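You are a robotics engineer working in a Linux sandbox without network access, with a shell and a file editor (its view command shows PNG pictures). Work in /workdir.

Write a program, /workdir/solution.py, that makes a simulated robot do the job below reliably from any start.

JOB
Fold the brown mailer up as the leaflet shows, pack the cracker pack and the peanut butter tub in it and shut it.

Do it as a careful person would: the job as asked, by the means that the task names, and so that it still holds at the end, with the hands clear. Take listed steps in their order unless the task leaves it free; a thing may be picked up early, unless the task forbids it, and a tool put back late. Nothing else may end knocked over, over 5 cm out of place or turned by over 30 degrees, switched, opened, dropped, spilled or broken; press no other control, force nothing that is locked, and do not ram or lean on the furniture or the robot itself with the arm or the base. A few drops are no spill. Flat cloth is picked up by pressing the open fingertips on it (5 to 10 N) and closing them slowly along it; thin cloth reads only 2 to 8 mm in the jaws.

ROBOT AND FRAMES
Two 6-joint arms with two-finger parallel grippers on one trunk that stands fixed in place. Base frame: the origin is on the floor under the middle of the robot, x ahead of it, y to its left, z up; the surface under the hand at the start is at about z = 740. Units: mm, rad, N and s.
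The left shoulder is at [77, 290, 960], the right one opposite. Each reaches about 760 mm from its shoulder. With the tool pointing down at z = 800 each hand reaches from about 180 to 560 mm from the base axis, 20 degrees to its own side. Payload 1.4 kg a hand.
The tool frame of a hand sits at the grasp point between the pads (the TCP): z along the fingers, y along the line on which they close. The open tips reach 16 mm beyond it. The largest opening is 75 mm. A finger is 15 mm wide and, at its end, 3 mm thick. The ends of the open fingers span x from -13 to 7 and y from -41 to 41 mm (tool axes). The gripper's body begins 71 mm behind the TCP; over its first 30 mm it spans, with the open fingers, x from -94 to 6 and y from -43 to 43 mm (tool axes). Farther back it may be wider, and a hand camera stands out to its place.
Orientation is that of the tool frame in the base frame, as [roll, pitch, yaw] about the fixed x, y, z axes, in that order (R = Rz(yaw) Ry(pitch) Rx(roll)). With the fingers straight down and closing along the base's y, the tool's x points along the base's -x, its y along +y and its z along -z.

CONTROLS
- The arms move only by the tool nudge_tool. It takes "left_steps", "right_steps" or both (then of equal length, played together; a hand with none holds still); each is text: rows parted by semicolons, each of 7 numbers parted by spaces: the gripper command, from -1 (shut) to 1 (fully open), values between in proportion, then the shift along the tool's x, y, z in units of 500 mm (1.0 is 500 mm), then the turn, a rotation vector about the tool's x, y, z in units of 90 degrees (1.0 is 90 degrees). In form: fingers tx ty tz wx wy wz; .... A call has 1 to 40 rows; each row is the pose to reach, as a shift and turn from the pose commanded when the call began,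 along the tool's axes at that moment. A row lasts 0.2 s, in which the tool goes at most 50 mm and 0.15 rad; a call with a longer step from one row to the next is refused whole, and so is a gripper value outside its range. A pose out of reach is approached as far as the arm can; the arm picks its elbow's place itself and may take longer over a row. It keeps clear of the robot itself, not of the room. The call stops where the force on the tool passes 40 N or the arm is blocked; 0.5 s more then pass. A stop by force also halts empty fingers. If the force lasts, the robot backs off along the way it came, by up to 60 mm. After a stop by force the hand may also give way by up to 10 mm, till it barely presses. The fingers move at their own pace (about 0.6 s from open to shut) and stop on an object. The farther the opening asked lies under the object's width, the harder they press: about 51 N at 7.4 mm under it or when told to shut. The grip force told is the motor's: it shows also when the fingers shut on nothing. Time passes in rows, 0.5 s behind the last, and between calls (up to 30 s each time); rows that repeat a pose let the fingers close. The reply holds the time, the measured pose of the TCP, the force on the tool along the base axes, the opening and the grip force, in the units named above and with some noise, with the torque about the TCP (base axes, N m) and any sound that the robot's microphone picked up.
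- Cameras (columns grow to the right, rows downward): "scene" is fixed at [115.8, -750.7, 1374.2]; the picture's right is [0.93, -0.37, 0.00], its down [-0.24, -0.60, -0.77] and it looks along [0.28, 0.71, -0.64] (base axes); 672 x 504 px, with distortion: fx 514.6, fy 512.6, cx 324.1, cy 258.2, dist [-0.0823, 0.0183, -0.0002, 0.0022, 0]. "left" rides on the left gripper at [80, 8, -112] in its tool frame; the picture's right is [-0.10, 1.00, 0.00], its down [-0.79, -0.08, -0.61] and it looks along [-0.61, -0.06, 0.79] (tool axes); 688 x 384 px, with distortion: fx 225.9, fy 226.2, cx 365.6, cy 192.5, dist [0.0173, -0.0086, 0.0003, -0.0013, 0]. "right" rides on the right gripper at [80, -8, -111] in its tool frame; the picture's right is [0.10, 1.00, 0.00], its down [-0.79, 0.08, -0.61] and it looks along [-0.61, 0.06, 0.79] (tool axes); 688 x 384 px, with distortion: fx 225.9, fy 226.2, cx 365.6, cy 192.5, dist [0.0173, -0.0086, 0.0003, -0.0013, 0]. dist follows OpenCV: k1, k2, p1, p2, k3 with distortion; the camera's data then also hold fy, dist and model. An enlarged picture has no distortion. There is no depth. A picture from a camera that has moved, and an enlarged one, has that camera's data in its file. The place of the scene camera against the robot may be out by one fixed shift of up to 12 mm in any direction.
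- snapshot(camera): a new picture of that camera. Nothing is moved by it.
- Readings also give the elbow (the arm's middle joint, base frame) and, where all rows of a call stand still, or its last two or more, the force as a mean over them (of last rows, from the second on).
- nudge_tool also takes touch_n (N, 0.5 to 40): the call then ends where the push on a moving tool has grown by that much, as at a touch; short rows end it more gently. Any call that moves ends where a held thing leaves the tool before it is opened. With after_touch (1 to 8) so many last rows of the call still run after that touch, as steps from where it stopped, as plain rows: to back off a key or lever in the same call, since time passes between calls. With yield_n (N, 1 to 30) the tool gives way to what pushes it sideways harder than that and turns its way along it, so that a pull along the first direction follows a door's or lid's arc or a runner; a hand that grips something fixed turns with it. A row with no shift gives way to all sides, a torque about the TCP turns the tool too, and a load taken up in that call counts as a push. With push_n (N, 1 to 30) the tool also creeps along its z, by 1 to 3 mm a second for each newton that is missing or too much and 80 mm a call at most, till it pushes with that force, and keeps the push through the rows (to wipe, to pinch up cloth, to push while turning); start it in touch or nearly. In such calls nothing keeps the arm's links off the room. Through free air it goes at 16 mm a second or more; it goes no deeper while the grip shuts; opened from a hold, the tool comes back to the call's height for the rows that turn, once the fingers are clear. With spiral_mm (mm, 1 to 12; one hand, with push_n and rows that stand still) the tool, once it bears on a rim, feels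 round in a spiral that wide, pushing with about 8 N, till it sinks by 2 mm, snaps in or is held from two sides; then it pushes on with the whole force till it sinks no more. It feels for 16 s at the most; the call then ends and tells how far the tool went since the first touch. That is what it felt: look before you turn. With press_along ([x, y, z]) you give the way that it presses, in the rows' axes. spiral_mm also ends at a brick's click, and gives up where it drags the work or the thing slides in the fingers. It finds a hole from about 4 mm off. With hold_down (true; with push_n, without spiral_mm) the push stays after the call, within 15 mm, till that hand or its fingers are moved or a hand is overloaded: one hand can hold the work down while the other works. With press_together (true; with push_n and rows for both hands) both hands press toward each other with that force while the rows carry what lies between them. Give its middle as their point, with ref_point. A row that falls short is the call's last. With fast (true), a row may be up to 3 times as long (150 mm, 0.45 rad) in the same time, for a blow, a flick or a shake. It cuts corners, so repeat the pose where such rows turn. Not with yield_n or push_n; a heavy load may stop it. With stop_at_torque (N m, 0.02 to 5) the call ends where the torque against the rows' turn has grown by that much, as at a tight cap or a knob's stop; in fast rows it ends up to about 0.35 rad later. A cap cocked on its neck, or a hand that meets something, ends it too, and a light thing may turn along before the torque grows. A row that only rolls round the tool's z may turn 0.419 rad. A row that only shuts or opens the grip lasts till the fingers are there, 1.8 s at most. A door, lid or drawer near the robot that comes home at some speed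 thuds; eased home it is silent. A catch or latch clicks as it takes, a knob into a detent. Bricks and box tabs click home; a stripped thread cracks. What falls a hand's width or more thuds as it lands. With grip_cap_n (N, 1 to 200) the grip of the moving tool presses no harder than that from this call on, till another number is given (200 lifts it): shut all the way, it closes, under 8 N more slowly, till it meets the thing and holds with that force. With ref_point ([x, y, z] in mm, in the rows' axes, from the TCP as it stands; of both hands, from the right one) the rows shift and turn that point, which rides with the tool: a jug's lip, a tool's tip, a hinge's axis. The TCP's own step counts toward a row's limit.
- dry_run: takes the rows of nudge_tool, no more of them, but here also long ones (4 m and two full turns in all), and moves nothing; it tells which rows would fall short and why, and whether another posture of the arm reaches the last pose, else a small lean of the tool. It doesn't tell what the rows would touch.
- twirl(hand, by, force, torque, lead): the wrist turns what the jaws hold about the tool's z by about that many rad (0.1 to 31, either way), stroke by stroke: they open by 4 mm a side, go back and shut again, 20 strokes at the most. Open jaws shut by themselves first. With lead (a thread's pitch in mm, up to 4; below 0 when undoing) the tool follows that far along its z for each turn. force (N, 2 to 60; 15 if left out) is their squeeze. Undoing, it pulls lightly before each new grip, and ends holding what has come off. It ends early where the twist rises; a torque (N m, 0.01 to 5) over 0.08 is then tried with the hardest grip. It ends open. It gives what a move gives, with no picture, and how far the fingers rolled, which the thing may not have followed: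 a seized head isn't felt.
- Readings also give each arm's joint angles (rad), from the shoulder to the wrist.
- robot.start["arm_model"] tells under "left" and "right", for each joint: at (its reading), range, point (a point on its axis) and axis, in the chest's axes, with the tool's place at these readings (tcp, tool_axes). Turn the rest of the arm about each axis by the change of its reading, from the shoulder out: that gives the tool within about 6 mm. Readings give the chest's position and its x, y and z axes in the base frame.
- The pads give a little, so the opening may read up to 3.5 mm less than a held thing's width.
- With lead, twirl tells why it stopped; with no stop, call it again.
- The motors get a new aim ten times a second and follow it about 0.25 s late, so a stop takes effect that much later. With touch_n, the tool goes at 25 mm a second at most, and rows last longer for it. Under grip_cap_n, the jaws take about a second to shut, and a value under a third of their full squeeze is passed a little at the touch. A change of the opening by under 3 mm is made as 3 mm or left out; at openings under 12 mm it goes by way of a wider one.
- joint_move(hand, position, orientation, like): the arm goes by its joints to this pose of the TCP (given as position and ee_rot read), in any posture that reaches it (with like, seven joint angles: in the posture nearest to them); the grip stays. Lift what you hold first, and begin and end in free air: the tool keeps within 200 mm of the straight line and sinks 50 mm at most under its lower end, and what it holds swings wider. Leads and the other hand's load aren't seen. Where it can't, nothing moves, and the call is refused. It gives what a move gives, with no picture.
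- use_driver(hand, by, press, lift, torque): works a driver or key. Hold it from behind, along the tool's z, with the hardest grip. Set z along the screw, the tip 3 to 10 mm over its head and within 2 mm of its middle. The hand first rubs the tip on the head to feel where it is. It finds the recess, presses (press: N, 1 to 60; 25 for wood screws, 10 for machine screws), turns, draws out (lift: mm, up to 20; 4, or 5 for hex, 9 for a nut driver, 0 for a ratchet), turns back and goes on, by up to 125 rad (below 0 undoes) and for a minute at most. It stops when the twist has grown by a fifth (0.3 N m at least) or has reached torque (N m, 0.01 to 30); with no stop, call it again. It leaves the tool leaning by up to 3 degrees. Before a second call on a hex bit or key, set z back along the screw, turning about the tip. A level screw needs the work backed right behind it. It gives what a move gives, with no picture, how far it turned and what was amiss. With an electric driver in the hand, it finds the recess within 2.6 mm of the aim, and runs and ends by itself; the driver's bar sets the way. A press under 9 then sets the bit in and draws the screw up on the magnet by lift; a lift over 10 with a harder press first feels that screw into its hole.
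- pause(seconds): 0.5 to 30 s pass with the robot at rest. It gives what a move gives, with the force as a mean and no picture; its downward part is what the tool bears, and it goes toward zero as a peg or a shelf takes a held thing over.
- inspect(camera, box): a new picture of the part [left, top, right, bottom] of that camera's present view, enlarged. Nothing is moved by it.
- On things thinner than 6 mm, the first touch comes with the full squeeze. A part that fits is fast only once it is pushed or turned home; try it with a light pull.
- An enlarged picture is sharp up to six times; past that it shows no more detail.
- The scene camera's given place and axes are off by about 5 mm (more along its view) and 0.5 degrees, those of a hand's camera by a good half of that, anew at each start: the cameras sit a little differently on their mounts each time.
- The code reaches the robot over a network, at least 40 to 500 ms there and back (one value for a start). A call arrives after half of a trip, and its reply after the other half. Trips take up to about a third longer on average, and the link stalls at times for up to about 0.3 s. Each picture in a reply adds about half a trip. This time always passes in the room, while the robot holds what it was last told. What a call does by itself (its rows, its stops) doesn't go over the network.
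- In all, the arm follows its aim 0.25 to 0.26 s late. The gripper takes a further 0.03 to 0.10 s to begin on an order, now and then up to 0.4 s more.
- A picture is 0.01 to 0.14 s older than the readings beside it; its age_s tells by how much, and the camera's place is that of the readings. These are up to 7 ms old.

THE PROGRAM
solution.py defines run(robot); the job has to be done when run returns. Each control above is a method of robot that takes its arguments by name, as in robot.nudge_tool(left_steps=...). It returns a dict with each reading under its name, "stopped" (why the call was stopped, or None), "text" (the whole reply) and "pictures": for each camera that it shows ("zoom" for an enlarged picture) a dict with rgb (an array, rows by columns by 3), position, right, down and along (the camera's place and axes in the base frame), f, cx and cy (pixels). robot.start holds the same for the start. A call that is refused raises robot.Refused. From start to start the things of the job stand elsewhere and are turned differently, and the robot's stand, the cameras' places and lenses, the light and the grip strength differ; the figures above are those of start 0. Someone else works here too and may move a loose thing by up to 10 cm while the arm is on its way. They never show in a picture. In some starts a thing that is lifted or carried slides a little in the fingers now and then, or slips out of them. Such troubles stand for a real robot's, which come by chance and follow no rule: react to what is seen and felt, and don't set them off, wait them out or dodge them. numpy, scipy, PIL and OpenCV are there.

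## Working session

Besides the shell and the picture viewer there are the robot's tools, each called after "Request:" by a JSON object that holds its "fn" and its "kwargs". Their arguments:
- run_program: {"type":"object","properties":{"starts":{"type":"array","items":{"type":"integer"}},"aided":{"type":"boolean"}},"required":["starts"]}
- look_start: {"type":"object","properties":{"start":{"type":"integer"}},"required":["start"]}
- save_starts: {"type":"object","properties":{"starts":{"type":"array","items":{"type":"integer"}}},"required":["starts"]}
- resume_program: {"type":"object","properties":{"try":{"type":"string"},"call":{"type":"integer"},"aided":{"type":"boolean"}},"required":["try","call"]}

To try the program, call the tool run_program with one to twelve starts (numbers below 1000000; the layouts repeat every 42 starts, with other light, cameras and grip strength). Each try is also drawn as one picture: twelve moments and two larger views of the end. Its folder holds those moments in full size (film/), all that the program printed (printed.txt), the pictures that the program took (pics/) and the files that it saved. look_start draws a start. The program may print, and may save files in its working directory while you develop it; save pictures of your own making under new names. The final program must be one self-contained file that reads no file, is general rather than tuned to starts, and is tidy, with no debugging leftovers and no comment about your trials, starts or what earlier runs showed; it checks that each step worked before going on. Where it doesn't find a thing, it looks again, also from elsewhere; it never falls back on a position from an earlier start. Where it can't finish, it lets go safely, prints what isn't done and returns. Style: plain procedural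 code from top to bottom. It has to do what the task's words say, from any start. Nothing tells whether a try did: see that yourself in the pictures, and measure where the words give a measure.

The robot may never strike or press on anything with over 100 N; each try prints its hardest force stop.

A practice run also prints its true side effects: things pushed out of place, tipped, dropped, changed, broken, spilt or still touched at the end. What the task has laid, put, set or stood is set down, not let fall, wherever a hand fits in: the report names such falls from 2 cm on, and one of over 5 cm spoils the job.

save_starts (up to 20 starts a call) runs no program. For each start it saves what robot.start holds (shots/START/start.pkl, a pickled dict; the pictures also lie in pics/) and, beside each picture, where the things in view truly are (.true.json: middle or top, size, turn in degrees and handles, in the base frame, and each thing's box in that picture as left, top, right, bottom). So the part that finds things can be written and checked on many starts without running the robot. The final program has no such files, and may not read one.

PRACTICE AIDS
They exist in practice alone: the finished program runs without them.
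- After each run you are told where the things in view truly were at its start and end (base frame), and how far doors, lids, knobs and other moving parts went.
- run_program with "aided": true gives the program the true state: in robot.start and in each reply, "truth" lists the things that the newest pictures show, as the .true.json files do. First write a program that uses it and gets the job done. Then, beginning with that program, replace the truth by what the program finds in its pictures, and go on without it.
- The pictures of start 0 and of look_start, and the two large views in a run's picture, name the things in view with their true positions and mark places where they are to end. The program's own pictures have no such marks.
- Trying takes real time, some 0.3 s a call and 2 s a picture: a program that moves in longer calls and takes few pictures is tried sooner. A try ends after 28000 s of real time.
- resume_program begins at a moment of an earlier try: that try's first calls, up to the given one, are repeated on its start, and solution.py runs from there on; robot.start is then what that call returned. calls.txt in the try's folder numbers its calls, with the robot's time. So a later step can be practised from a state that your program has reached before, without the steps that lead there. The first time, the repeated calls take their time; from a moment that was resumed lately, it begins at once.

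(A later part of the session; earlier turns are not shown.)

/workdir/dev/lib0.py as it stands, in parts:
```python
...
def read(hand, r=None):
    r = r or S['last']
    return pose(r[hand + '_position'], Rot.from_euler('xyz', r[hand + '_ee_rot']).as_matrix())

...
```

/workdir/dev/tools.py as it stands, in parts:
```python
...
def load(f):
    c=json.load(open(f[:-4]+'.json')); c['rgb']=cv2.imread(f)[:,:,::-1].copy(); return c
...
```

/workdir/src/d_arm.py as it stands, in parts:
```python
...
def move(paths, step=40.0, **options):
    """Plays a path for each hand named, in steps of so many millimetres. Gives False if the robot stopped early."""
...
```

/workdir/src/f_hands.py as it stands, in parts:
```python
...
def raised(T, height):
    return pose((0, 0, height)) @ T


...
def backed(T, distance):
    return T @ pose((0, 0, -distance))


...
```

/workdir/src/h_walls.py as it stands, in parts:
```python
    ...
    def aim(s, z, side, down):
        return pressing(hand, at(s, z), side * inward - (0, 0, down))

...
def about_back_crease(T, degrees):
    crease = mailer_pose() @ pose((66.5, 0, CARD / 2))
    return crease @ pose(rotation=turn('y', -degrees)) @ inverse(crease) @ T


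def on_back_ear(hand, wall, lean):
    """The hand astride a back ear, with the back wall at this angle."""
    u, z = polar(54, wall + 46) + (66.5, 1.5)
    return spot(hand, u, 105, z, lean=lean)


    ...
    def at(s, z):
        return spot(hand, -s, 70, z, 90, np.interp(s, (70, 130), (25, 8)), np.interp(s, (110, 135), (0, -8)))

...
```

```bash
cd /workdir; cat src/c_vision.py src/e_look.py
```

```text
# ---------------------------------------------------------------- pictures

def given_pose(picture):
    axes = np.array([picture['right'], picture['down'], picture['along']]).T
    return pose(picture['position'], Rotation.from_matrix(axes).as_matrix())


def prepare(picture):
    """A picture without distortion, with its camera pose, log colours and the slopes of brightness and hue."""
    K = np.array([[picture['f'], 0, picture['cx']], [0, picture.get('fy', picture['f']), picture['cy']], [0, 0, 1.0]])
    rgb = np.ascontiguousarray(picture['rgb'])
    if picture.get('dist') is not None:
        rgb = cv2.undistort(rgb, K, np.array(picture['dist'], float))
    log = np.log(cv2.GaussianBlur(rgb.astype(np.float32), (0, 0), 0.8) + 6)
    hue = log[..., 0] - log[..., 2]
    hidden = cv2.dilate(np.uint8(rgb.max(2) == 0), np.ones((5, 5)))
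    layers = [log.mean(2), cv2.GaussianBlur(hue, (0, 0), 0.8)]
    slopes = [cv2.Sobel(a, cv2.CV_32F, dx, 1 - dx, scale=1 / 8) for a in layers for dx in (1, 0)]
    return {'rgb': rgb, 'K': K, 'pose': given_pose(picture), 'log': log, 'hue': hue,
            'hidden': hidden.astype(np.float32), 'slopes': np.dstack(slopes)}


def hide(view, parts, margin):
    """Marks the pixels covered by convex pieces, given in the camera's frame, as hidden."""
    mask = np.zeros(view['hidden'].shape, np.uint8)
    for corners in parts:
        if corners[:, 2].min() > 8:
            cv2.fillConvexPoly(mask, cv2.convexHull(np.int32(np.clip(pixels(view, corners), -9000, 9000))), 1)
    view['hidden'] = np.maximum(view['hidden'], cv2.dilate(mask, np.ones((2 * margin + 1,) * 2)))


def pixels(view, points):
    """Pixels of points given in the camera's frame."""
    p = points @ view['K'].T
    return p[..., :2] / np.maximum(p[..., 2:], 1.0)


def sample(image, where, outside=0.0):
    where = np.asarray(where, np.float32)
    grid = where if where.ndim == 3 else where[:, None]
    values = cv2.remap(image, grid, None, cv2.INTER_LINEAR, borderValue=(outside,) * 4)
    return values if where.ndim == 3 else values[:, 0]


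def edge_strength(view, where, normal):
    """From 0 to 1: how clearly the picture has an edge across normal at these pixels."""
    g = sample(view['slopes'], where)
    nx, ny = normal[:, :1], normal[:, 1:]
    across = np.hypot((g[..., 0] * nx + g[..., 1] * ny) / 0.05, (g[..., 2] * nx + g[..., 3] * ny) / 0.025)
    along = np.hypot((g[..., 0] * ny - g[..., 1] * nx) / 0.05, (g[..., 2] * ny - g[..., 3] * nx) / 0.025)
    clear = np.maximum(across - 1.5 * along, 0) ** 2
    return clear / (1 + clear) * (1 - sample(view['hidden'], where, 1.0))


def place_edges(view, edges, mailer, folds):
    """Edge points in the mailer's and the camera's frame, their pixels, and their normals in the picture."""
    panel, points, tangents = edges
    poses = panel_poses(folds)
    stack = np.array([poses[n] for n in NAMES])[panel]
    inside = np.einsum('nij,nj->ni', stack[:, :3, :3], points) + stack[:, :3, 3]
    seen = carry(mailer, inside)
    where = pixels(view, seen)
    along = pixels(view, seen + np.einsum('nij,nj->ni', stack[:, :3, :3], tangents) @ mailer[:3, :3].T) - where
    scale = np.maximum(np.linalg.norm(along, axis=1), 1e-9)
    return inside, seen, where, along[:, ::-1] * (1, -1) / scale[:, None], np.minimum(scale, 1.5), poses


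def edges_in_view(view, mailer, folds, only=None):
    edges = visible_edges(inverse(mailer)[:3, 3], folds)
    seen, where = place_edges(view, edges, mailer, folds)[1:3]
    keep = (seen[:, 2] > 20) & (sample(view['hidden'], where, 1.0) < 0.5)
    if only is not None:
        keep &= np.isin(edges[0], [NAMES.index(n) for n in only])
    return [a[keep] for a in edges]


def edge_support(view, mailer, folds, only=None, slack=1.5):
    """Edge strength met by each visible rim point, the weight of each and its panel."""
    edges = edges_in_view(view, mailer, folds, only)
    if not len(edges[0]):
        return np.zeros(0), np.zeros(0), edges[0]
    where, normal, scale = place_edges(view, edges, mailer, folds)[2:5]
    offsets = np.linspace(-slack, slack, 5)[None, :, None]
    return edge_strength(view, where[:, None] + offsets * normal[:, None], normal).max(1), scale, edges[0]


def fit_mailer(view, mailer, folds, free, prior, start, widths=(5, 3, 2, 1.3, 1), only=None):
    """Draws the mailer's rims onto the picture's edges.

    mailer is its expected pose in the camera's frame, free the creases that may change, prior the information
    matrix of the shift, turn and crease angles (degrees). Gives the pose, the folds and the picture's information.
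    """
    x = np.array(start, float)
    moved = np.array([[hangs_on(n, crease) for crease in free] for n in NAMES], float).reshape(len(NAMES), -1)
    information = np.zeros_like(prior)

    def current():
        return mailer @ untwist(x), {**folds, **{n: folds.get(n, 0.0) + d for n, d in zip(free, x[6:])}}

    for width in widths:
        edges = edges_in_view(view, *current(), only)
        if len(edges[0]) < 20:
            break
        offsets = np.arange(-3 * width - 1, 3 * width + 1.01, max(0.5, width / 6))
        for _ in range(3):
            T, now = current()
            inside, seen, where, normal, scale, poses = place_edges(view, edges, T, now)
            strength = edge_strength(view, where[:, None] + offsets[None, :, None] * normal[:, None], normal)
            bell = np.exp(-0.5 * (offsets / width) ** 2)
            belief = strength ** 2 * bell
            total = belief.sum(1) + 1e-9
            shift = belief @ offsets / total
            weight = scale * total / (total + 0.03 * bell.sum()) / (4 * (1 + 0.25 * width ** 2))
            slope = normal * np.diag(view['K'])[:2] / seen[:, 2:]
            slope = np.c_[slope, -(slope * seen[:, :2]).sum(1) / seen[:, 2]] @ T[:3, :3]
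            columns = [slope, np.cross(inside, slope)]
            for j, name in enumerate(free):
                axis = poses[name][:3, :3] @ np.r_[PANELS[name][2], 0.0]
                arm = inside - carry(poses[name], np.r_[PANELS[name][1], CARD / 2])
                columns.append((np.radians(np.cross(axis, arm) * slope).sum(1) * moved[edges[0], j])[:, None])
            J = np.hstack(columns)
            information = J.T @ (J * weight[:, None])
            x += 1.3 * np.linalg.solve(information + prior, J.T @ (weight * shift) - prior @ x)
    return *current(), information


def edge_maps(view, blur):
    """Blurred edge strength for eight directions, stacked one under the other."""
    if ('maps', blur) not in view:
        g, maps = view['slopes'], []
        for a in np.arange(8) * np.pi / 8:
            nx, ny = np.float32([np.cos(a), np.sin(a)])
            across = np.hypot((g[..., 0] * nx + g[..., 1] * ny) / 0.05, (g[..., 2] * nx + g[..., 3] * ny) / 0.025)
            along = np.hypot((g[..., 0] * ny - g[..., 1] * nx) / 0.05, (g[..., 2] * ny - g[..., 3] * nx) / 0.025)
            clear = np.maximum(across - 1.5 * along, 0) ** 2
            strength = (clear / (1 + clear)) ** 2 * (1 - view['hidden'])
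            near = cv2.GaussianBlur(cv2.dilate(strength, np.ones((3, 3))), (0, 0), blur)
            maps.append(near - cv2.GaussianBlur(near, (0, 0), 4 * blur))
        view['maps', blur] = maps
    return view['maps', blur]


def rate_poses(view, mailer, folds, changes, blur):
    """How well the rims meet edges for each change of the mailer's pose (in the mailer's frame)."""
    edges = [a[::2] for a in visible_edges(inverse(mailer)[:3, 3], folds)]
    inside, _, _, normal, scale, _ = place_edges(view, edges, mailer, folds)
    direction = np.int32(np.round(np.arctan2(normal[:, 1], normal[:, 0]) * 8 / np.pi)) % 8
    poses, score = mailer @ np.asarray(changes), np.zeros(len(changes))
    for k, image in enumerate(edge_maps(view, blur)):
        points = inside[direction == k]
        if len(points):
            seen = points @ poses[:, :3, :3].transpose(0, 2, 1) + poses[:, None, :3, 3]
            score += sample(image, pixels(view, seen)) @ scale[direction == k]
    return score


def best_few(scores, places, count, distance):
    chosen = []
    for k in np.argsort(-scores):
        if all(np.linalg.norm(places[k] - places[j]) > distance for j in chosen):
            chosen.append(k)
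            if len(chosen) == count:
                break
    return chosen


# ---------------------------------------------------------------- keeping track of the mailer

def mailer_pose(x=None):
    east, north, heading = (state['x'] if x is None else x)[BLOCK['mailer']]
    return pose((east, north, TABLE), spin([0, 0, np.radians(heading)]))


def camera_pose(view, x=None):
    x, camera = state['x'] if x is None else x, view['camera']
    if camera == 'scene':
        return view['pose'] @ untwist(x[BLOCK['scene']] * MM_DEG)
    mount = state['mount'][camera]
    return true_tool(camera, view['pose'] @ inverse(mount), x) @ mount @ untwist(x[BLOCK[camera]][24:] * MM_DEG)


def mailer_in(view, x=None):
    return inverse(camera_pose(view, x)) @ mailer_pose(x)


def arm_parts(hand):
    """Convex pieces of a whole arm, in the base frame."""
    T = tool(hand)
    points = arm_chain(hand, joints_for(hand, T))[1]
    cube = np.array([(a, b, c) for a in (-1, 1) for b in (-1, 1) for c in (-1, 1)]) * 38.0
    links = [np.vstack([a + cube, b + cube]) for a, b in zip(points[:4], points[1:5])]
    return [carry(T, part) for part in hand_parts(state['reply'][hand + '_opening'])] + links


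def open_view(picture, camera):
    """A prepared picture in which the robot's own parts are marked as hidden."""
    view = dict(prepare(picture), camera=camera)
    back = inverse(camera_pose(view))
    for hand in HANDS:
        if hand == camera:
            mount = inverse(state['mount'][hand])
            parts = [carry(mount, part) for part in hand_parts(state['reply'][hand + '_opening'])]
        else:
            parts = [carry(back, part) for part in arm_parts(hand)]
        hide(view, parts, int(view['K'][0, 0] / (32 if hand == camera else 100)))
    return view


def take_view(camera):
    return open_view(state['robot'].snapshot(camera=camera)['pictures'][camera], camera)


def expectation(view):
    """The mailer's expected pose in the camera's frame, its slopes by the estimate, and the covariance of its error."""
    x, expected = state['x'], mailer_in(view)
    slopes = np.zeros((6, len(x)))
    for k in np.r_[BLOCK[view['camera']], BLOCK['mailer']]:
        slopes[:, k] = twist(inverse(expected) @ mailer_in(view, x + 0.01 * (np.arange(len(x)) == k))) / 0.01
    noise = np.diag((np.array([0.4, 0.4, 0.4, 0.05, 0.05, 0.05]) * MM_DEG) ** 2)
    if view['camera'] != 'scene':
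        wrist = np.vstack([np.cross(np.eye(3), -inverse(expected)[:3, 3]).T, np.eye(3)])
        noise += wrist @ wrist.T * np.radians(0.2) ** 2
    return expected, slopes, slopes @ state['P'] @ slopes.T + noise


def search_poses(view, expected, folds, spread, count=3):
    """The few most promising shifts and turns of the mailer within a wide spread."""
    root, random = np.linalg.cholesky(spread), state['random']
    points, shrink = random.normal(size=(3000, 6)) * 1.2, 0.3
    for blur in (7, 4, 2):
        changes = np.tile(np.eye(4), (len(points), 1, 1))
        changes[:, :3, 3], changes[:, :3, :3] = points @ root.T[:, :3], Rotation.from_rotvec(points @ root.T[:, 3:]).as_matrix()
        scores = rate_poses(view, expected, folds, changes, blur)
        scores = scores / (abs(scores).max() + 1e-9) - 0.006 * (points ** 2).sum(1)
        if blur > 2:
            points = np.repeat(points[np.argsort(-scores)[:40]], 40, axis=0) + shrink * random.normal(size=(1600, 6))
            shrink *= 0.4
    return points[best_few(scores, points, count, 0.6)] @ root.T


def match_view(view, doubts=None):
    """Fits the mailer to a view. doubts: the creases to be measured, each with the spread of its angle."""
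    doubts, folds = doubts or {}, state['folds']
    expected, slopes, spread = expectation(view)
    prior = np.diag(np.r_[np.zeros(6), [d ** -2.0 for d in doubts.values()]])
    prior[:6, :6] = np.linalg.inv(spread)
    blur = view['K'][0, 0] * np.sqrt(np.trace(spread[:3, :3])) / np.linalg.norm(expected[:3, 3])
    starts = [np.zeros(6)] + (list(search_poses(view, expected, folds, spread)) if blur > 4 else [])
    matches = []
    for start in starts:
        found, angles, information = fit_mailer(view, expected, folds, list(doubts), prior,
                                                np.r_[start, np.zeros(len(doubts))])
        strength, weight, panel = edge_support(view, found, angles)
        change = twist(inverse(expected) @ found)
        surprise = change @ prior[:6, :6] @ change
        matches.append({'score': strength @ weight - 0.5 * surprise, 'support': strength @ weight / (weight.sum() + 10),
                        'surprise': surprise, 'pose': found, 'folds': angles, 'change': change, 'slopes': slopes,
                        'spread': spread, 'left_over': np.linalg.inv(information + prior), 'doubts': doubts})
    return max(matches, key=lambda match: match['score'])


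def absorb(match):
    """Takes a match into the estimate."""
    gain = state['P'] @ match['slopes'].T @ np.linalg.inv(match['spread'])
    state['x'] = state['x'] + gain @ match['change']
    state['P'] = state['P'] - gain @ (match['spread'] - match['left_over'][:6, :6]) @ gain.T
    state['folds'] = match['folds']


def loosen(shift, degrees):
    """The mailer may have moved by about this much."""
    block = BLOCK['mailer']
    state['P'][block, block] += np.diag([shift ** 2, shift ** 2, degrees ** 2])


def forget_mailer(place, spread):
    block = BLOCK['mailer']
    state['x'][block], state['P'][block], state['P'][:, block] = place, 0, 0
    state['P'][block, block] = np.diag(np.square(spread))


def search_blank(view):
    """The best match of the flat blank anywhere in front of the robot, and the place that it started from."""
    grid = np.array([(x, y) for x in range(230, 500, 10) for y in range(-230, 231, 10)], float)
    found = []
    for heading in range(-56, 57, 7):
        forget_mailer((360, 0, heading), (1, 1, 1))
        changes = inverse(mailer_pose()) @ [pose((x, y, TABLE), mailer_pose()[:3, :3]) for x, y in grid]
        scores = rate_poses(view, mailer_in(view), {}, changes, 6)
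        found += [(scores[k], *grid[k], heading) for k in best_few(scores, grid, 3, 35)]
    found = np.array(found)
    matches = []
    for k in best_few(found[:, 0], found[:, 1:] * (1, 1, 3), 5, 40):
        forget_mailer(found[k, 1:], (18, 18, 5))
        matches.append((match_view(view), found[k, 1:]))
    return max(matches, key=lambda pair: pair[0]['score'])
```

```bash
cd /workdir; cat src/f_hands.py src/g_survey.py src/h_walls.py; echo ------; cat dev/e1.py dev/build.sh
```

```text
# ---------------------------------------------------------------- hand poses and plain moves

def other(hand):
    return HANDS[1 - HANDS.index(hand)]


def spot(hand, u, w, z, yaw=0.0, out=0.0, lean=0.0, frame=None):
    """The pose with the fingertips at u, w (towards the hand's own side) and z of the mailer.

    In degrees: yaw turns the fingers' heel inwards, out tips the hand to its own side, lean tips it to the robot.
    """
    s = SIDE[hand]
    R = turn('zyx', -s * yaw, -lean, -s * out) @ DOWN
    return (mailer_pose() if frame is None else frame) @ pose(np.array([u, s * w, z]) - R @ TIP, R)


def tip_place(hand):
    """The fingertips' u, w and z."""
    return carry(inverse(mailer_pose()) @ tool(hand), TIP) * (1, SIDE[hand], 1)


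def raised(T, height):
    return pose((0, 0, height)) @ T


def within_reach(hand, T):
    """T, tipped about the fingertips towards the shoulder as far as the arm needs."""
    tip = carry(T, TIP)
    axis = np.cross(tip - (60, 300 * SIDE[hand], 0), (0, 0, 1))
    for degrees in range(0, 50, 3):
        tipped = pose(tip, spin(np.radians(degrees) * axis / np.linalg.norm(axis))) @ pose(-tip) @ T
        if joint_margin(hand, tipped) > 0.12:
            break
    return tipped


def parked(hand):
    return spot(hand, 300, 330, 150, yaw=30, frame=pose((0, 0, TABLE)))


def backed(T, distance):
    return T @ pose((0, 0, -distance))


def pushing(hand, T, force):
    """The aim for pushing at T with a force given along u, w and z."""
    return pressing(hand, T, mailer_pose()[:3, :3] @ np.multiply(force, (1, SIDE[hand], 1)))


def press_down(goals, newtons):
    """Lands the fingertips gently on their places and leaves them pressing there."""
    move({hand: raised(T, 18) for hand, T in goals.items()}, step=25)
    move({hand: [T, pressing(hand, T, (0, 0, -newtons))] for hand, T in goals.items()}, step=6)


def lift_off(hands, height):
    move({hand: [tool(hand), raised(tool(hand), 12), raised(tool(hand), height)] for hand in hands}, step=20)

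# ---------------------------------------------------------------- finding and placing the blank

def look(camera, doubts=None):
    match = match_view(take_view(camera), doubts)
    good = match['support'] > 0.33 and match['surprise'] < 40
    if good:
        absorb(match)
    return good


def find_blank():
    table = pose((0, 0, TABLE))
    for x, y, yaw in ((330, 130, 35), (300, 200, 60), (380, 110, 15)):
        move({hand: (spot(hand, x, y, 170, yaw, frame=table), 0) for hand in HANDS})
        views = [take_view(camera) for camera in HANDS]
        match, place = max((search_blank(view) for view in views), key=lambda pair: pair[0]['score'])
        forget_mailer(place, (18, 18, 5))
        absorb(match)
        checks = [match_view(view) for view in views]
        if min(check['support'] for check in checks) > 0.3:
            for view in views:
                absorb(match_view(view))
            return
        state['x'][:60], state['P'] = np.r_[ARM_MEAN, ARM_MEAN], np.diag(np.r_[ARM_SPREAD, ARM_SPREAD, np.ones(9)] ** 2)
    raise Failure('the mailer was not found')


def survey(poses):
    """Looks at the flat blank from several poses, which also tells how far off the arms' readings are."""
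    for u, w, z, yaw, out, lean in poses:
        frame = pose(mailer_pose()[:3, 3])
        move({hand: within_reach(hand, spot(hand, u, w, z, yaw, out, lean, frame)) for hand in HANDS})
        for hand in HANDS:
            look(hand)


def slide_mailer(goal, holds, newtons=4.0):
    """Drags the mailer under both hands' fingertips to goal (x, y, turn)."""
    start = state['x'][BLOCK['mailer']].copy()
    frames = [pose((x, y, TABLE), turn('z', heading)) for x, y, heading in np.linspace(start, goal, 6)]
    paths = {}
    for hand in HANDS:
        u, w, yaw, out = holds
        places = [carry(frame, (u, SIDE[hand] * w, CARD)) for frame in frames]
        paths[hand] = [within_reach(hand, spot(hand, 0, 0, 0, yaw, out, frame=pose(place))) for place in places]
    move({hand: raised(path[0], 60) for hand, path in paths.items()})
    press_down({hand: path[0] for hand, path in paths.items()}, newtons)
    pulls = {hand: carry(path[-1], TIP) - carry(path[-2], TIP) for hand, path in paths.items()}
    move({hand: [pressing(hand, T, newtons * (0.6 * pulls[hand] / (np.linalg.norm(pulls[hand]) + 0.5) - (0, 0, 1)))
                 for T in path[1:]] for hand, path in paths.items()}, step=12)
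    tips = [carry(tool(hand), TIP) for hand in HANDS]
    lift_off(HANDS, 60)
    across = tips[0] - tips[1]
    heading = np.arctan2(-across[0], across[1])
    centre = np.mean(tips, 0)[:2] - holds[0] * np.array([np.cos(heading), np.sin(heading)])
    forget_mailer((*centre, np.degrees(heading)), (7, 7, 2.5))

# ---------------------------------------------------------------- raising flat panels

def polar(radius, degrees):
    return radius * np.array([np.cos(np.radians(degrees)), np.sin(np.radians(degrees))])


def scoop(hand, at, edge, length):
    """Presses the side of the shut fingers against a flat panel's edge and carries it up by friction.

    at(s, z) is the hand's pose with its fingertips s out from the mailer's middle and z high. Gives a function for
    the aim at any angle and radius about the panel's crease, or None if the edge slipped off.
    """
    inward = carry(at(0, 0), TIP) - carry(at(1, 0), TIP)

    def aim(s, z, side, down):
        return pressing(hand, at(s, z), side * inward - (0, 0, down))

    def place():
        offset = carry(tool(hand), TIP) - carry(at(0, 0), TIP)
        return np.array([-offset @ inward, offset[2]])

    def around(degrees, radius, newtons=0.0):
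        return aim(*(polar(radius, degrees) + crease), *polar(newtons, degrees))

    move({hand: at(edge + 14, 16)}, step=25)
    move({hand: [aim(edge + 14, 0, 0, 3), aim(edge, 0, 7, 3)]}, step=6)
    crease = place() - (length, 0)
    if abs(place()[0] - edge) > 11:
        return None
    move({hand: [around(degrees, length, 7) for degrees in (0, 10, 20, 30, 40, 50)]}, step=6)
    return around if np.linalg.norm(place() - crease) > length - 9 else None


def tip_over(around, length):
    """From the edge of a half raised panel down onto its face."""
    return [around(60, length, 5), around(70, length - 6, 3), around(80, length - 12, 1)]


def fold_back_ear(hand):
    """Folds a back ear right over onto its wall, from where it springs back to upright."""
    holder, hold = other(hand), spot(other(hand), 95, 18, CARD, 10, 22)
    move({holder: (raised(hold, 80), 0), hand: (spot(hand, 95, 185, 80), 0)})
    look(hand)
    press_down({holder: hold}, 18)
    around = scoop(hand, lambda w, z: spot(hand, 95, w, z, out=np.interp(w, (60, 110), (15, 0))), 166.5, 61.5)
    if around:
        flat = spot(hand, 95, 62, 6, out=15)
        move({hand: tip_over(around, 61.5) + [around(degrees, 45) for degrees in range(95, 160, 15)]
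              + [flat, pushing(hand, flat, (0, 0, -4))]}, step=7)
        move({hand: [flat, spot(hand, 95, 64, 40, out=10), spot(hand, 95, 80, 85)]}, step=15)
    else:
        lift_off([hand], 80)
    lift_off([holder], 85)


def about_back_crease(T, degrees):
    crease = mailer_pose() @ pose((66.5, 0, CARD / 2))
    return crease @ pose(rotation=turn('y', -degrees)) @ inverse(crease) @ T


def on_back_ear(hand, wall, lean):
    """The hand astride a back ear, with the back wall at this angle."""
    u, z = polar(54, wall + 46) + (66.5, 1.5)
    return spot(hand, u, 105, z, lean=lean)


def take_back_ear(hand, lean):
    wall = state['folds'].get('back', 0.0)
    grasp = on_back_ear(hand, wall, lean)
    move({hand: (about_back_crease(backed(on_back_ear(hand, 0, 0), 0), 0) if False else raised(grasp, 50), 36)})
    move({hand: grasp}, step=15)
    settle({hand: grasp})
    return set_grip(hand, 0) > 1.2


def turn_back_wall(hand, degrees, newtons):
    """Turns the wall by the ear that the hand holds; the table keeps the floor from turning along."""
    start, change = tool(hand), degrees - state['folds'].get('back', 0.0)
    move({hand: [pressing(hand, about_back_crease(start, angle), (0, 0, -newtons))
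                 for angle in np.linspace(0, change + 3, 9)]}, step=6)
    state['folds']['back'] = degrees


def hold_floor(hand, newtons=20):
    hold = spot(hand, 10, 25, CARD, 20, 15)
    move({hand: (raised(hold, 95), 0)})
    press_down({hand: hold}, newtons)


def fold_front_wall(hand):
    """Folds the front wall right over onto the floor, from where it springs back to upright."""
    def at(s, z):
        return spot(hand, -s, 70, z, 90, np.interp(s, (70, 130), (25, 8)), np.interp(s, (110, 135), (0, -8)))

    move({hand: (at(148, 95), 0)})
    around = scoop(hand, at, 134.5, 68)
    if around:
        flat = at(18, 8)
        move({hand: tip_over(around, 68) + [around(degrees, 50) for degrees in range(95, 160, 15)]
              + [flat, pushing(hand, flat, (0, 0, -6))]}, step=7)
        move({hand: [flat, at(22, 45), at(40, 95)]}, step=15)
    else:
        lift_off([hand], 95)


def fold_front_ear(hand):
    """Sweeps a front ear round with one finger of the open hand and squeezes it against the wall."""
    def finger_at(u, w, z=25, opening=70):
        return spot(hand, u - opening / 2, w, z, 90, 25), opening

    move({hand: [finger_at(-60, 120, 95), finger_at(-88, 146, 85), finger_at(-88, 146)]}, step=30)
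    sweep = [(-55, 146), (-35, 132), (-24, 112), (-24, 92), (-32, 72), (-40, 62)]
    move({hand: [finger_at(u, w) for u, w in sweep] + [finger_at(-58, 62, opening=8)]}, step=8)
    set_grip(hand, 0, 15)
    move({hand: [finger_at(-45, 62, opening=36)] * 2 + [finger_at(-45, 66, 95, 36)]}, step=15)
------

def run(robot):
    restore(robot,'028_start16','pre')
    state['folds']['back']=36; state['x'][66]+=35; loosen(12,6)
    move({k:(spot(k,0,140,120,30,10,10),0) for k in HANDS})
    D={'left back ear':4,'right back ear':4,'back':6}
    look('left',D); look('right',D)
    hold_floor('left')
    fold_front_wall('right'); show('front'); state['folds']['front']=90
    mark('front')
    fold_front_ear('right'); show('ear')
    lift_off(['left'],100); move({k:spot(k,-20,140,110,60,20) for k in HANDS})
    hold_floor('right')
    fold_front_ear('left'); show('ear')
    lift_off(['right'],100)
    move({k:(spot(k,30,140,130,10,10,0),0) for k in HANDS})
    state['folds'].update({'left front ear':91,'right front ear':91}); D.update({'left front ear':8,'right front ear':8,'front':6}); loosen(3,2)
    look('left',D); look('right',D); show()
    mark('fronts')
#!/bin/bash
cd /workdir; cat src/*.py dev/hooks.py dev/${1:-e1}.py > solution.py; python3 -c "import ast;ast.parse(open('solution.py').read())"
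```

```bash
cd /workdir; cat dev/hooks.py dev/draw.py dev/mont.py
```

```text
# ================================================================ development only
import pickle, os, time, sys
np.set_printoptions(precision=1, suppress=True, linewidth=220)
DEV = {'calls': 0, 'truth': {}, 'n': 0, 'minmargin': 9, 'force': 0}
SHORT = {'front wall': 'front', 'back wall': 'back', 'lid': 'lid', 'tuck flap': 'flap'}
for _h in HANDS:
    SHORT.update({_h + ' front ear': _h + ' front ear', _h + ' back ear': _h + ' back ear', _h + ' outer wall': _h + ' outer',
                  _h + ' wall top': _h + ' top', _h + ' inner wall': _h + ' inner', _h + ' lid wing': _h + ' wing'})
ABBR = {n: (n[0].upper() if n != 'flap' else 'T') if ' ' not in n else ''.join(w[0] for w in n.split()) for n in NAMES[1:]}

def note_truth(r):
    t = r.get('truth')
    if isinstance(t, dict): t = t['things']
    DEV['fresh'] = {}
    for x in t or []:
        n = x['name'].replace('brown mailer ', '')
        DEV['truth'][SHORT.get(n, n)] = DEV['fresh'][SHORT.get(n, n)] = x

class Proxy:
    def __init__(self, robot):
        self.robot = robot; self.start = robot.start; self.Refused = robot.Refused; note_truth(robot.start)
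    def __getattr__(self, name):
        def call(**kw):
            r = getattr(self.robot, name)(**kw); DEV['calls'] += 1
            note_truth(r); trace(r)
            if r.get('stopped'): print('  STOP call', DEV['calls'], r['stopped'][:150])
            if 'out of reach' in r['text']: print('  REACH call', DEV['calls'], [l[:200] for l in r['text'].split('\n') if 'reach' in l])
            for l in r['text'].split('\n'):
                if any(w in l.lower() for w in ('click', 'thud', 'sound', 'heard')): print('  SOUND call', DEV['calls'], l[:150])
            return r
        return call

def true_folds():
    return {n: DEV['truth'][n]['now'] for n in NAMES[1:] if n in DEV['truth']}

def true_place():
    m = DEV['truth'].get('brown mailer')
    return np.array([m['centre'][0], m['centre'][1], (m['yaw'] + 270) % 360 - 180]) if m else np.full(3, np.nan)

def angles():
    return ' '.join('%s%s%.0f' % (ABBR[n], '=' if n in DEV['fresh'] else '~', a) for n, a in true_folds().items() if abs(a) >= 1.5)

def show(tag='', *hands):
    m = DEV['truth'].get('brown mailer', {})
    print(tag, 'c%d' % DEV['calls'], 'box', true_place(), ('tilt %s' % m['tilt']) if m.get('tilt') else '', angles(), *[(h[0] + str(tip_place(h))) for h in hands])

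def use_truth():
    forget_mailer(true_place(), (.5, .5, .3)); state['folds'] = true_folds()

def mark(name):
    keep = {k: v for k, v in state.items() if k != 'robot'}
    keep['reply'] = {k: v for k, v in keep['reply'].items() if k != 'pictures'}
    pickle.dump((keep, DEV), open('mark_%s.pkl' % name, 'wb'))
    print('MARK', name, 'call', DEV['calls'], 't=%.0f' % state['reply']['time'])

def restore(robot, run, name):
    keep, dev = pickle.load(open('/workdir/runs/%s/mark_%s.pkl' % (run, name), 'rb'))
    DEV.update(dev); state.update(keep); state.setdefault('opening', {h: 0. for h in HANDS}); state['robot'] = Proxy(robot)

def peek(tag=''):
    if 'scene' not in DEV:
        c = state['robot'].snapshot(camera='scene')['pictures']['scene']; DEV['scene'] = {k: v for k, v in c.items() if k != 'rgb'}
    c = DEV['scene']
    p = carry(mailer_pose(), (20, 0, 70)) - c['position']; z = p @ c['along']
    x, y, w = c['cx'] + c['f'] * (p @ c['right']) / z, c['cy'] + c['f'] * (p @ c['down']) / z, c['f'] * 270 / z
    state['robot'].inspect(camera='scene', box=[int(max(0, x - w)), int(max(0, y - .75 * w)), int(min(672, x + w)), int(min(504, y + .75 * w))])
    show('PEEK ' + tag)

def overlay(view, T, folds):
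    im = view['rgb'].copy(); hid = view['hidden'] > .5; im[hid] = im[hid] * .7 + np.array([0, 0, 60])
    e = edges_in_view(view, T, folds)
    if len(e[0]):
        for p, q in zip(place_edges(view, e, T, folds)[2], edge_support(view, T, folds)[0]):
            cv2.circle(im, (int(p[0] * 16), int(p[1] * 16)), 12, (0, 255, 0) if q > .4 else (255, 0, 255), -1, cv2.LINE_AA, 4)
    return im

_open_view, _absorb, _match_view, _reading_for, _move = open_view, absorb, match_view, reading_for, move
def open_view(picture, camera):
    view = _open_view(picture, camera); view['call'] = DEV['calls']
    keep = {k: v for k, v in state.items() if k != 'robot'}
    keep['reply'] = {k: v for k, v in keep['reply'].items() if k != 'pictures'}
    pickle.dump((keep, camera, DEV['truth'], list(DEV['fresh'])), open('view_%03d.pkl' % DEV['calls'], 'wb'))
    return view

def match_view(view, *a, **k):
    m = _match_view(view, *a, **k); m['view'] = view
    return m

def report(m, tag):
    v = m['view']; tf = true_folds()
    cv2.imwrite('fit_%03d.jpg' % v['call'], overlay(v, m['pose'], m['folds'])[:, :, ::-1])
    if DEV.get('quiet') and tag == 'ok': return
    print('  look %d %s %s sup %.2f surp %.0f est-true' % (v['call'], v['camera'], tag, m['support'], m['surprise']), state['x'][66:] - true_place(),
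          ' '.join('%s=%.0f(%.0f)' % (ABBR[n], m['folds'][n], tf.get(n, np.nan)) for n in m['doubts']))

def absorb(m):
    _absorb(m); report(m, 'ok')

def reading_for(hand, T):
    DEV['minmargin'] = min(DEV['minmargin'], joint_margin(hand, T))
    if DEV['minmargin'] == joint_margin(hand, T): DEV['worst'] = (hand, joints_for(hand, T))
    return _reading_for(hand, T)

def move(*a, **k):
    DEV['minmargin'] = 9
    r = _move(*a, **k)
    if DEV['minmargin'] < .03: print('  LIMIT call', DEV['calls'], DEV['worst'][0], np.round(DEV['worst'][1], 2).tolist(), 'in', sys._getframe(1).f_code.co_name, sys._getframe(1).f_lineno)
    return r


def trace(r):
    if 'left_position' in r: DEV['last'] = {k: v for k, v in r.items() if k.startswith(('left_', 'right_'))}
    if 'last' not in DEV: return
    r = DEV['last']
    T = {h: true_tool(h, pose(r[h + '_position'], Rotation.from_euler('xyz', r[h + '_ee_rot']).as_matrix())) for h in HANDS}
    with open('trace.pkl', 'ab') as f:
        pickle.dump((DEV['calls'], DEV['truth'], list(DEV['fresh']), T, {h: r[h + '_opening'] for h in HANDS}, state['x'][66:].copy()), f)

def lag(h):
    return (carry(inverse(mailer_pose()) @ aimed(h), TIP) * (1, SIDE[h], 1) - tip_place(h))

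def push(h):
    """Force at the tip (mailer axes u, w, z) reckoned from the joints' lag."""
    q = joints_for(h, reading(h)); T, p, ax = arm_chain(h, q)
    J = np.cross(ax, (carry(T, TIP) - p) / 1000); tau = JOINT_STIFFNESS * (joints_for(h, state['command'][h]) - q)
    W = 1 / np.array([.2, .45, .25, .03, .05, .04])
    return mailer_pose()[:3, :3].T @ np.linalg.lstsq(J * W[:, None], tau * W, rcond=None)[0] * (1, SIDE[h], 1)

def showf(tag, h):
    show(tag, h); print('      lag', lag(h), 'F', push(h))

def brief(tag, h):
    print(tag, 'c%d' % DEV['calls'], angles(), 't%s' % DEV['truth'].get('brown mailer', {}).get('tilt'), 'tip', tip_place(h), 'F', push(h))
"""python3 dev/draw.py RUN call[,call..] [views]  -> /tmp/a.png (true state from several sides)"""
import sys; sys.path.insert(0,'/workdir/dev')
from tools import *
from scipy.spatial import ConvexHull
g=lib('f'); globals().update({k:v for k,v in g.items() if not k.startswith('__')})
VIEWS={'r':(-90,8),'l':(90,8),'f':(180,12),'t':(180,89.9),'q':(-135,30),'p':(135,30),'b':(-40,30)}
def faces_of(T,folds,tools,openings,goods=()):
    F=[]; P=panel_poses(folds)
    for k,n in enumerate(NAMES):
        o=np.array(PANELS[n][3],float); A=T@P[n]
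        lo,hi=carry(A,np.c_[o,np.zeros(len(o))]),carry(A,np.c_[o,np.full(len(o),3.)])
        tint=np.array([0,0,0]) if ' ' not in n else np.array([0,35,0]) if 'ear' in n else np.array([0,0,70]) if 'wing' in n else np.array([25,0,0])
        F+=[(lo,np.array([190,120,50])+tint),(hi,np.array([200,185,160])+tint)]+[(np.array([lo[i-1],lo[i],hi[i],hi[i-1]]),np.array([70,40,10])) for i in range(len(o))]
    def solid(p,c):
        h=ConvexHull(p,qhull_options='QJ'); F.extend((p[s],np.array(c)) for s in h.simplices)
    for h,A in tools.items():
        for p in hand_parts(openings[h]): solid(carry(A,p),(90,130,220) if h=='left' else (220,90,90))
    for p,c in goods: solid(p,c)
    return F
def render(F,az,el,centre,scale=.85,size=(420,300)):
    az,el=np.radians([az,el]); d=np.array([np.cos(az)*np.cos(el),np.sin(az)*np.cos(el),np.sin(el)])
    r=np.array([-np.sin(az),np.cos(az),0]); up=np.cross(d,r); W,H=size[0]*2,size[1]*2
    im=np.full((H,W,3),245,np.uint8); Z=np.full((H,W),-1e9,np.float32); I=np.zeros((H,W),np.int32)
    for k,(p,c) in enumerate(F):
        q=np.c_[(p-centre)@r*scale*2+W/2,-(p-centre)@up*scale*2+H/2,(p-centre)@d]
        n=np.cross(p-p[0],np.roll(p,-1,0)-p[0]).sum(0); n/=np.linalg.norm(n)+1e-9
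        if abs(n@d)<2e-3: continue
        x0,y0=np.clip(q[:,:2].min(0).astype(int),0,(W,H)); x1,y1=np.clip(q[:,:2].max(0).astype(int)+2,0,(W,H))
        if x1<=x0 or y1<=y0: continue
        m=np.zeros((y1-y0,x1-x0),np.uint8); cv2.fillPoly(m,[np.int32((q[:,:2]-(x0,y0))*8)],1,shift=3)
        a=np.linalg.lstsq(np.c_[q[:,:2],np.ones(len(q))],q[:,2],rcond=None)[0]
        z=np.clip(a[0]*np.arange(x0,x1)[None]+a[1]*np.arange(y0,y1)[:,None]+a[2],q[:,2].min(),q[:,2].max())
        w=(m>0)&(z>Z[y0:y1,x0:x1]); Z[y0:y1,x0:x1][w]=z[w]
        im[y0:y1,x0:x1][w]=np.clip(c*(.6+.45*abs(n@(.6*d+.5*up+.3*r))),0,255)
    return cv2.resize(im,size,interpolation=cv2.INTER_AREA)
PIV={'front':(-66.5,0),'back':(66.5,0),'lid':(135.5,0),'flap':(264,0)}
for h,s in SIDE.items(): PIV.update({h+' outer':(0,s*108.3),h+' top':(0,s*177.3),h+' inner':(0,s*184.1),h+' front ear':(-101,s*105),h+' back ear':(101,s*105)})
def true_scene(truth,fresh):
    folds={n:truth[n]['now'] for n in NAMES[1:] if n in truth}; m=truth['brown mailer']
    T=pose((*m['centre'][:2],740),turn('z',m['yaw']+90))
    if m.get('tilt') or 'brown mailer' not in fresh:
        P=panel_poses(folds); ns=[n for n in PIV if n in fresh]
        if len(ns)>=4:
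            a=np.array([carry(P[n],(*PIV[n],1.5)) for n in ns]); b=np.array([truth[n]['pivot'] for n in ns])
            R=Rotation.align_vectors(b-b.mean(0),a-a.mean(0))[0].as_matrix(); T=pose(b.mean(0)-R@a.mean(0),R)
    goods=[]
    for n,c in (('cracker pack',(30,60,160)),('peanut butter tub',(240,140,20))):
        if n in truth:
            t=truth[n]; s=np.array(t['size'])/2
            p=np.array([(a,b,z) for a in(-1,1) for b in(-1,1) for z in(-1,1)] if 'pack' in n else [(np.cos(a),np.sin(a),z) for a in np.arange(12)*np.pi/6 for z in(-1,1)])*s
            goods.append((carry(pose(t['centre'],turn('z',t['yaw'])),p),c))
    return T,folds,goods
def read_trace(run):
    out={}; f=open(glob.glob('/workdir/runs/%s*/trace.pkl'%run)[0],'rb')
    while True:
        try: t=pickle.load(f); out[t[0]]=t
        except EOFError: return out
if __name__=='__main__':
    tr=read_trace(sys.argv[1]); views=sys.argv[3] if len(sys.argv)>3 else 'rq'; scale=float(sys.argv[4]) if len(sys.argv)>4 else .8; ims=[];lab=[]
    for c in map(int,sys.argv[2].split(',')):
        _,truth,fresh,tools,op,_=tr[c]; T,folds,goods=true_scene(truth,fresh); F=faces_of(T,folds,tools,op,goods)
        for v in views: ims.append(render(F,*VIEWS[v],carry(T,eval(sys.argv[5]) if len(sys.argv)>5 else (50,0,90)),scale)); lab.append('%d %s'%(c,v))
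    sheet(ims,len(views) if len(views)>1 else 3,labels=lab)
import sys
from PIL import Image, ImageDraw
def mont(files,cols,out='/tmp/a.png',w=None):
    ims=[Image.open(f).convert('RGB') for f in files]
    if w: ims=[i.resize((w,int(i.height*w/i.width)),Image.LANCZOS) for i in ims]
    W=max(i.width for i in ims);H=max(i.height for i in ims)
    M=Image.new('RGB',(W*cols,H*((len(ims)+cols-1)//cols)))
    for k,(i,f) in enumerate(zip(ims,files)):
        ImageDraw.Draw(i).text((3,3),f.split('/')[-1][:-4],fill=(0,255,0))
        M.paste(i,(W*(k%cols),H*(k//cols)))
    M.save(out)
if __name__=='__main__':
    mont(sys.argv[3:],int(sys.argv[1]),w=int(sys.argv[2]) or None)
```

```bash
cd /workdir; cat dev/tools.py; python3 - <<'E'
import json,glob
for s in range(20):
    T={}
    for f in glob.glob(f'shots/{s}/pics/*.true.json'):
        d=json.load(open(f)); d=d['things'] if isinstance(d,dict) else d
        for t in d: T[t['name']]=t
    if s==16: print({k:{a:b for a,b in v.items() if a!='box'} for k,v in T.items() if 'mailer ' not in k})
    def g(n):
        t=[v for k,v in T.items() if k==n or (n!='brown mailer' and n in k)]
        return '%4.0f %4.0f %4.0f'%(*t[0]['centre'][:2],t[0].get('yaw',0)) if t else '   -    -    -'
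    print(s,'|',g('brown mailer'),'|',g('leaflet'),'|',g('cracker'),'|',g('peanut'),'|',[k for k in T if 'mailer' not in k and 'cracker' not in k and 'peanut' not in k and 'leaflet' not in k])
E
```

```text
import sys,json,pickle,glob,os
import numpy as np,cv2
np.set_printoptions(precision=1,suppress=True,linewidth=220)
def load(f):
    c=json.load(open(f[:-4]+'.json')); c['rgb']=cv2.imread(f)[:,:,::-1].copy(); return c
def lib(upto='z'):
    g={}
    exec(compile(''.join(open(f).read() for f in sorted(glob.glob('/workdir/src/*.py')) if os.path.basename(f)[0]<=upto),'lib','exec'),g)
    return g
def overlay(g,view,T,folds,scale=1,color=None):
    im=cv2.resize(view['rgb'],None,fx=scale,fy=scale,interpolation=cv2.INTER_CUBIC)
    hid=cv2.resize(view['hidden'],None,fx=scale,fy=scale,interpolation=cv2.INTER_NEAREST)>.5; im[hid]=im[hid]*.7+np.array([0,0,60])
    e=g['edges_in_view'](view,T,folds)
    if len(e[0]):
        w=g['place_edges'](view,e,T,folds)[2]
        s=g['edge_support'](view,T,folds)[0]
        for p,q in zip((w+.5)*scale-.5,s): cv2.circle(im,(int(p[0]*16),int(p[1]*16)),14,color or ((0,255,0) if q>.4 else (255,0,255)),-1,cv2.LINE_AA,4)
    return im
def sheet(ims,cols,out='/tmp/a.png',w=None,labels=None):
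    if w: ims=[cv2.resize(i,(w,int(i.shape[0]*w/i.shape[1])),interpolation=cv2.INTER_AREA) for i in ims]
    H=max(i.shape[0] for i in ims);W=max(i.shape[1] for i in ims)
    M=np.zeros((H*((len(ims)+cols-1)//cols),W*cols,3),np.uint8)
    for k,i in enumerate(ims):
        i=np.ascontiguousarray(i)
        if labels: cv2.putText(i,str(labels[k]),(4,16),0,.5,(0,255,255),1,cv2.LINE_AA)
        M[H*(k//cols):H*(k//cols)+i.shape[0],W*(k%cols):W*(k%cols)+i.shape[1]]=i
    cv2.imwrite(out,M[:,:,::-1])
def truebox(g,things):
    t={x['name']:x for x in things}
    m=t['brown mailer']; c=np.array(m['centre'][:2]); yaw=m['yaw']+90
    return g['pose']([c[0],c[1],740],g['turn']('z',yaw))
0 |  274  -44  -91 |    -    -    - |  374 -379  118 |  359  306 -111 | []
1 |  350   84  -88 |    -    -    - |  416 -354  106 |  471  325  -73 | []
2 |  322   39 -108 |    -    -    - |  401 -286   57 |  427  340  -65 | []
3 |  360  -91  -77 |    -    -    - |  471 -479  159 |  479  244 -102 | []
4 |  376   96  -98 |    -    -    - |  528 -313  111 |  520  369  -90 | []
5 |  361   54  -76 |    -    -    - |  479 -313 -153 |  466  395 -111 | []
6 |  390   78  -99 |    -    -    - |  444 -242   -5 |  437  383 -126 | []
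7 |  313   48  -69 |    -    -    - |  407 -247   20 |  392  415 -124 | []
8 |  440 -165 -127 |    -    -    - |  516 -529  -79 |  531  210  -53 | []
9 |  321   -8  -66 |    -    -    - |  422 -429  114 |  402  274  -84 | []
10 |  309  -25  -58 |    -    -    - |  426 -326  179 |  395  332 -105 | []
11 |  426    3  -57 |    -    -    - |  443 -452 -103 |  451  248 -118 | []
12 |  365  -39 -123 |    -    -    - |  425 -411   67 |  357  249  -66 | ['orange t-shirt']
13 |  415   16  -72 |    -    -    - |  529 -336  128 |  468  410  -61 | []
14 |  380  -71  -79 |    -    -    - |  527 -400 -108 |  514  230 -109 | ['orange t-shirt']
15 |  282  111  -89 |    -    -    - |  382 -316 -173 |  363  412  -65 | ['orange t-shirt']
{'brown mailer': {'name': 'brown mailer', 'centre': [317.0, -63.0, 741.0], 'size': [216.0, 133.0, 3.0], 'yaw': -121.0, 'tilt': 0, 'foot_top_z': [740.0, 743.0]}, 'cracker pack': {'name': 'cracker pack', 'centre': [428.0, -468.0, 749.0], 'size': [112.0, 56.0, 19.0], 'yaw': 176.0, 'tilt': 0, 'foot_top_z': [740.0, 759.0]}, 'peanut butter tub': {'name': 'peanut butter tub', 'centre': [460.0, 274.0, 752.0], 'size': [52.0, 52.0, 24.0], 'yaw': -111.0, 'tilt': 0, 'foot_top_z': [740.0, 764.0]}}
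16 |  317  -63 -121 |    -    -    - |  428 -468  176 |  460  274 -111 | []
17 |  325   25  -79 |    -    -    - |  478 -321    4 |  433  307  -96 | []
18 |  443   67  -51 |    -    -    - |  488 -254  137 |  482  360  -60 | []
19 |  282   46  -85 |    -    -    - |  388 -326   55 |  380  394 -118 | []
```

View /workdir/start0/pics/000_scene.png

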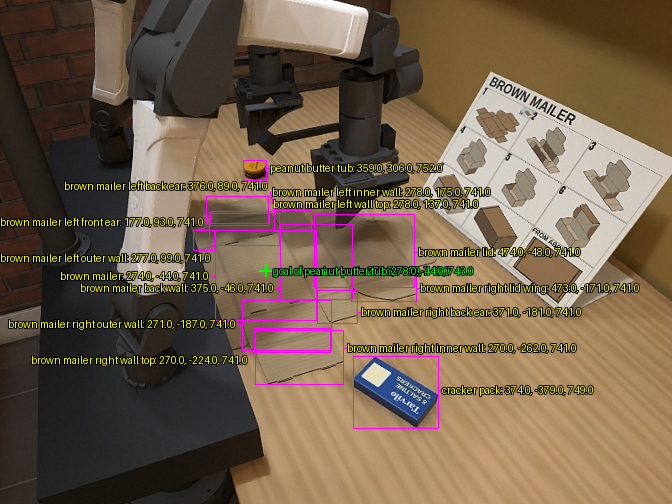

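```bash
cd /workdir; python3 - <<'E'
s=open('src/h_walls.py').read()
s=s.replace("np.interp(s, (110, 135), (0, -8)))","np.interp(s, (100, 135), (0, -13)))")
s=s.replace("move({hand: (at(148, 95), 0)})","move({hand: (at(144, 95), 0)})")
s=s.replace("""    move({hand: at(edge + 14, 16)}, step=25)
    move({hand: [aim(edge + 14, 0, 0, 3), aim(edge, 0, 7, 3)]}, step=6)""","""    move({hand: at(edge + 11, 16)}, step=25)
    move({hand: [aim(edge + 11, 0, 0, 3), aim(edge, 0, 7, 3)]}, step=6)""")
s=s.replace("(about_back_crease(backed(on_back_ear(hand, 0, 0), 0), 0) if False else raised(grasp, 50), 36)","(raised(grasp, 50), 36)")
open('src/h_walls.py','w').write(s)
E
dev/build.sh
```

```text
(no output)
```

Request:
{"fn": "resume_program", "kwargs": {"try": "028_start16", "call": 67, "aided": true}}

```text
start 16: the program ran to its end; ended at 173 s after 27 calls; force stops 0; side effects: none; picture: runs/031_start16/film.png
truly, at the start (base frame, mm): brown mailer middle [317.0, -63.0, 741.0], turned -121.0 degrees; cracker pack middle [428.0, -468.0, 749.0], turned 176.0 degrees; brown mailer inside top [321.0, -65.0, 743.0], turned -121.0 degrees; peanut butter tub middle [460.0, 274.0, 752.0], turned -111.0 degrees; brown mailer left front ear middle [302.0, 104.0, 741.0], turned to -0.0 degrees (shut 90.0, open 0.0); brown mailer left outer wall middle [392.0, 60.0, 741.0], turned to 0.0 degrees (shut 90.0, open 0.0); brown mailer left wall top middle [411.0, 92.0, 741.0], turned to 0.0 degrees (shut 90.0, open 0.0); brown mailer left inner wall middle [431.0, 124.0, 741.0], turned to 0.0 degrees (shut 90.0, open 0.0); brown mailer front wall middle [231.0, -10.0, 741.0], turned to 0.0 degrees (shut 90.0, open 0.0); brown mailer right outer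 wall middle [243.0, -185.0, 741.0], turned to 0.0 degrees (shut 90.0, open 0.0); brown mailer right back ear middle [333.0, -230.0, 741.0], turned to 0.0 degrees (shut 90.0, open 0.0); brown mailer left back ear middle [473.0, 1.0, 741.0], turned to 0.0 degrees (shut 90.0, open 0.0); brown mailer right wall top middle [223.0, -217.0, 741.0], turned to 0.0 degrees (shut 90.0, open 0.0); brown mailer right inner wall middle [204.0, -249.0, 741.0], turned to 0.0 degrees (shut 90.0, open 0.0); brown mailer right front ear middle [162.0, -126.0, 741.0], turned to -0.0 degrees (shut 90.0, open 0.0); brown mailer back wall middle [404.0, -115.0, 741.0], turned to -0.0 degrees (shut 90.0, open 0.0)
truly, at the end (base frame, mm): brown mailer middle [362.0, -48.0, 742.0], turned -89.0 degrees; cracker pack middle [428.0, -468.0, 749.0], turned 176.0 degrees; brown mailer inside top [366.0, -48.0, 743.0], turned -89.0 degrees; peanut butter tub middle [460.0, 274.0, 752.0], turned -111.0 degrees; brown mailer right back ear middle [440.0, -151.0, 785.0], turned to 90.7 degrees (shut 90.0, open 0.0); brown mailer left back ear middle [437.0, 59.0, 785.0], turned to 88.8 degrees (shut 90.0, open 0.0); brown mailer right outer wall middle [365.0, -191.0, 742.0], turned to 0.0 degrees (shut 90.0, open 0.0); brown mailer right wall top middle [366.0, -229.0, 742.0], turned to 0.1 degrees (shut 90.0, open 0.0); brown mailer right inner wall middle [366.0, -266.0, 742.0], turned to -0.0 degrees (shut 90.0, open 0.0); brown mailer left outer wall middle [360.0, 95.0, 742.0], turned to 0.0 degrees (shut 90.0, open 0.0); brown mailer left wall top middle [359.0, 133.0, 742.0], turned to 0.3 degrees (shut 90.0, open 0.0); brown mailer left inner wall middle [358.0, 170.0, 742.0], turned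 to -0.0 degrees (shut 90.0, open 0.0); brown mailer left lid wing middle [537.0, 78.0, 819.0], turned to 0.1 degrees (shut 90.0, open 0.0); brown mailer right front ear middle [265.0, -185.0, 742.0], turned to 0.0 degrees (shut 90.0, open 0.0); brown mailer right lid wing middle [541.0, -168.0, 819.0], turned to 0.1 degrees (shut 90.0, open 0.0); brown mailer left front ear middle [260.0, 85.0, 742.0], turned to 0.0 degrees (shut 90.0, open 0.0)
truly, parts that move: brown mailer left front ear turns from 90 (shut) to 0 (open) degrees: -0 at the start, -0 to -0 on the way, 0 at the end; brown mailer left outer wall turns from 90 (shut) to 0 (open) degrees: 0 at the start, 0 to 0.1 on the way, 0 at the end; brown mailer left wall top turns from 90 (shut) to 0 (open) degrees: 0 at the start, 0 to 0.3 on the way, 0.3 at the end; brown mailer left inner wall turns from 90 (shut) to 0 (open) degrees: 0 at the start, 0 to 0 on the way, -0 at the end; brown mailer front wall turns from 90 (shut) to 0 (open) degrees: 0 at the start, 0 to 0.1 on the way, 0.1 at the end; brown mailer right outer wall turns from 90 (shut) to 0 (open) degrees: 0 at the start, 0 to 0 on the way, 0 at the end; brown mailer right back ear turns from 90 (shut) to 0 (open) degrees: 0 at the start, 0 to 90.7 on the way, 90.7 at the end; brown mailer left back ear turns from 90 (shut) to 0 (open) degrees: 0 at the start, 0 to 88.8 on the way, 88.8 at the end
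  look 69 left ok sup 0.62 surp 3 est-true [-6.5  3.2  1. ] lbe=88(89) rbe=91(91) B=34(35)
  look 70 right ok sup 0.56 surp 5 est-true [-5.5  4.4  1.3] lbe=88(89) rbe=91(91) B=34(35)
front c77 box [363. -48.   1.]  B=35 lbe=89 rbe=91
MARK front call 77 t=135
ear c81 box [363. -48.   1.]  B=35 lbe=89 rbe=91
ear c90 box [363. -48.   1.]  B=35 lbe=89 rbe=91
  look 93 left ok sup 0.39 surp 0 est-true [-4.   3.9  1.3] lbe=88(89) rbe=90(91) B=35(35) lfe=100(0) rfe=91(0) F=92(0)
  look 94 right ok sup 0.37 surp 1 est-true [-4.6  3.9  1.2] lbe=87(89) rbe=90(91) B=35(35) lfe=97(0) rfe=101(0) F=92(0)
 c94 box [362. -48.   1.]  B~35 lbe=89 rbe=91
MARK fronts call 94 t=173
```

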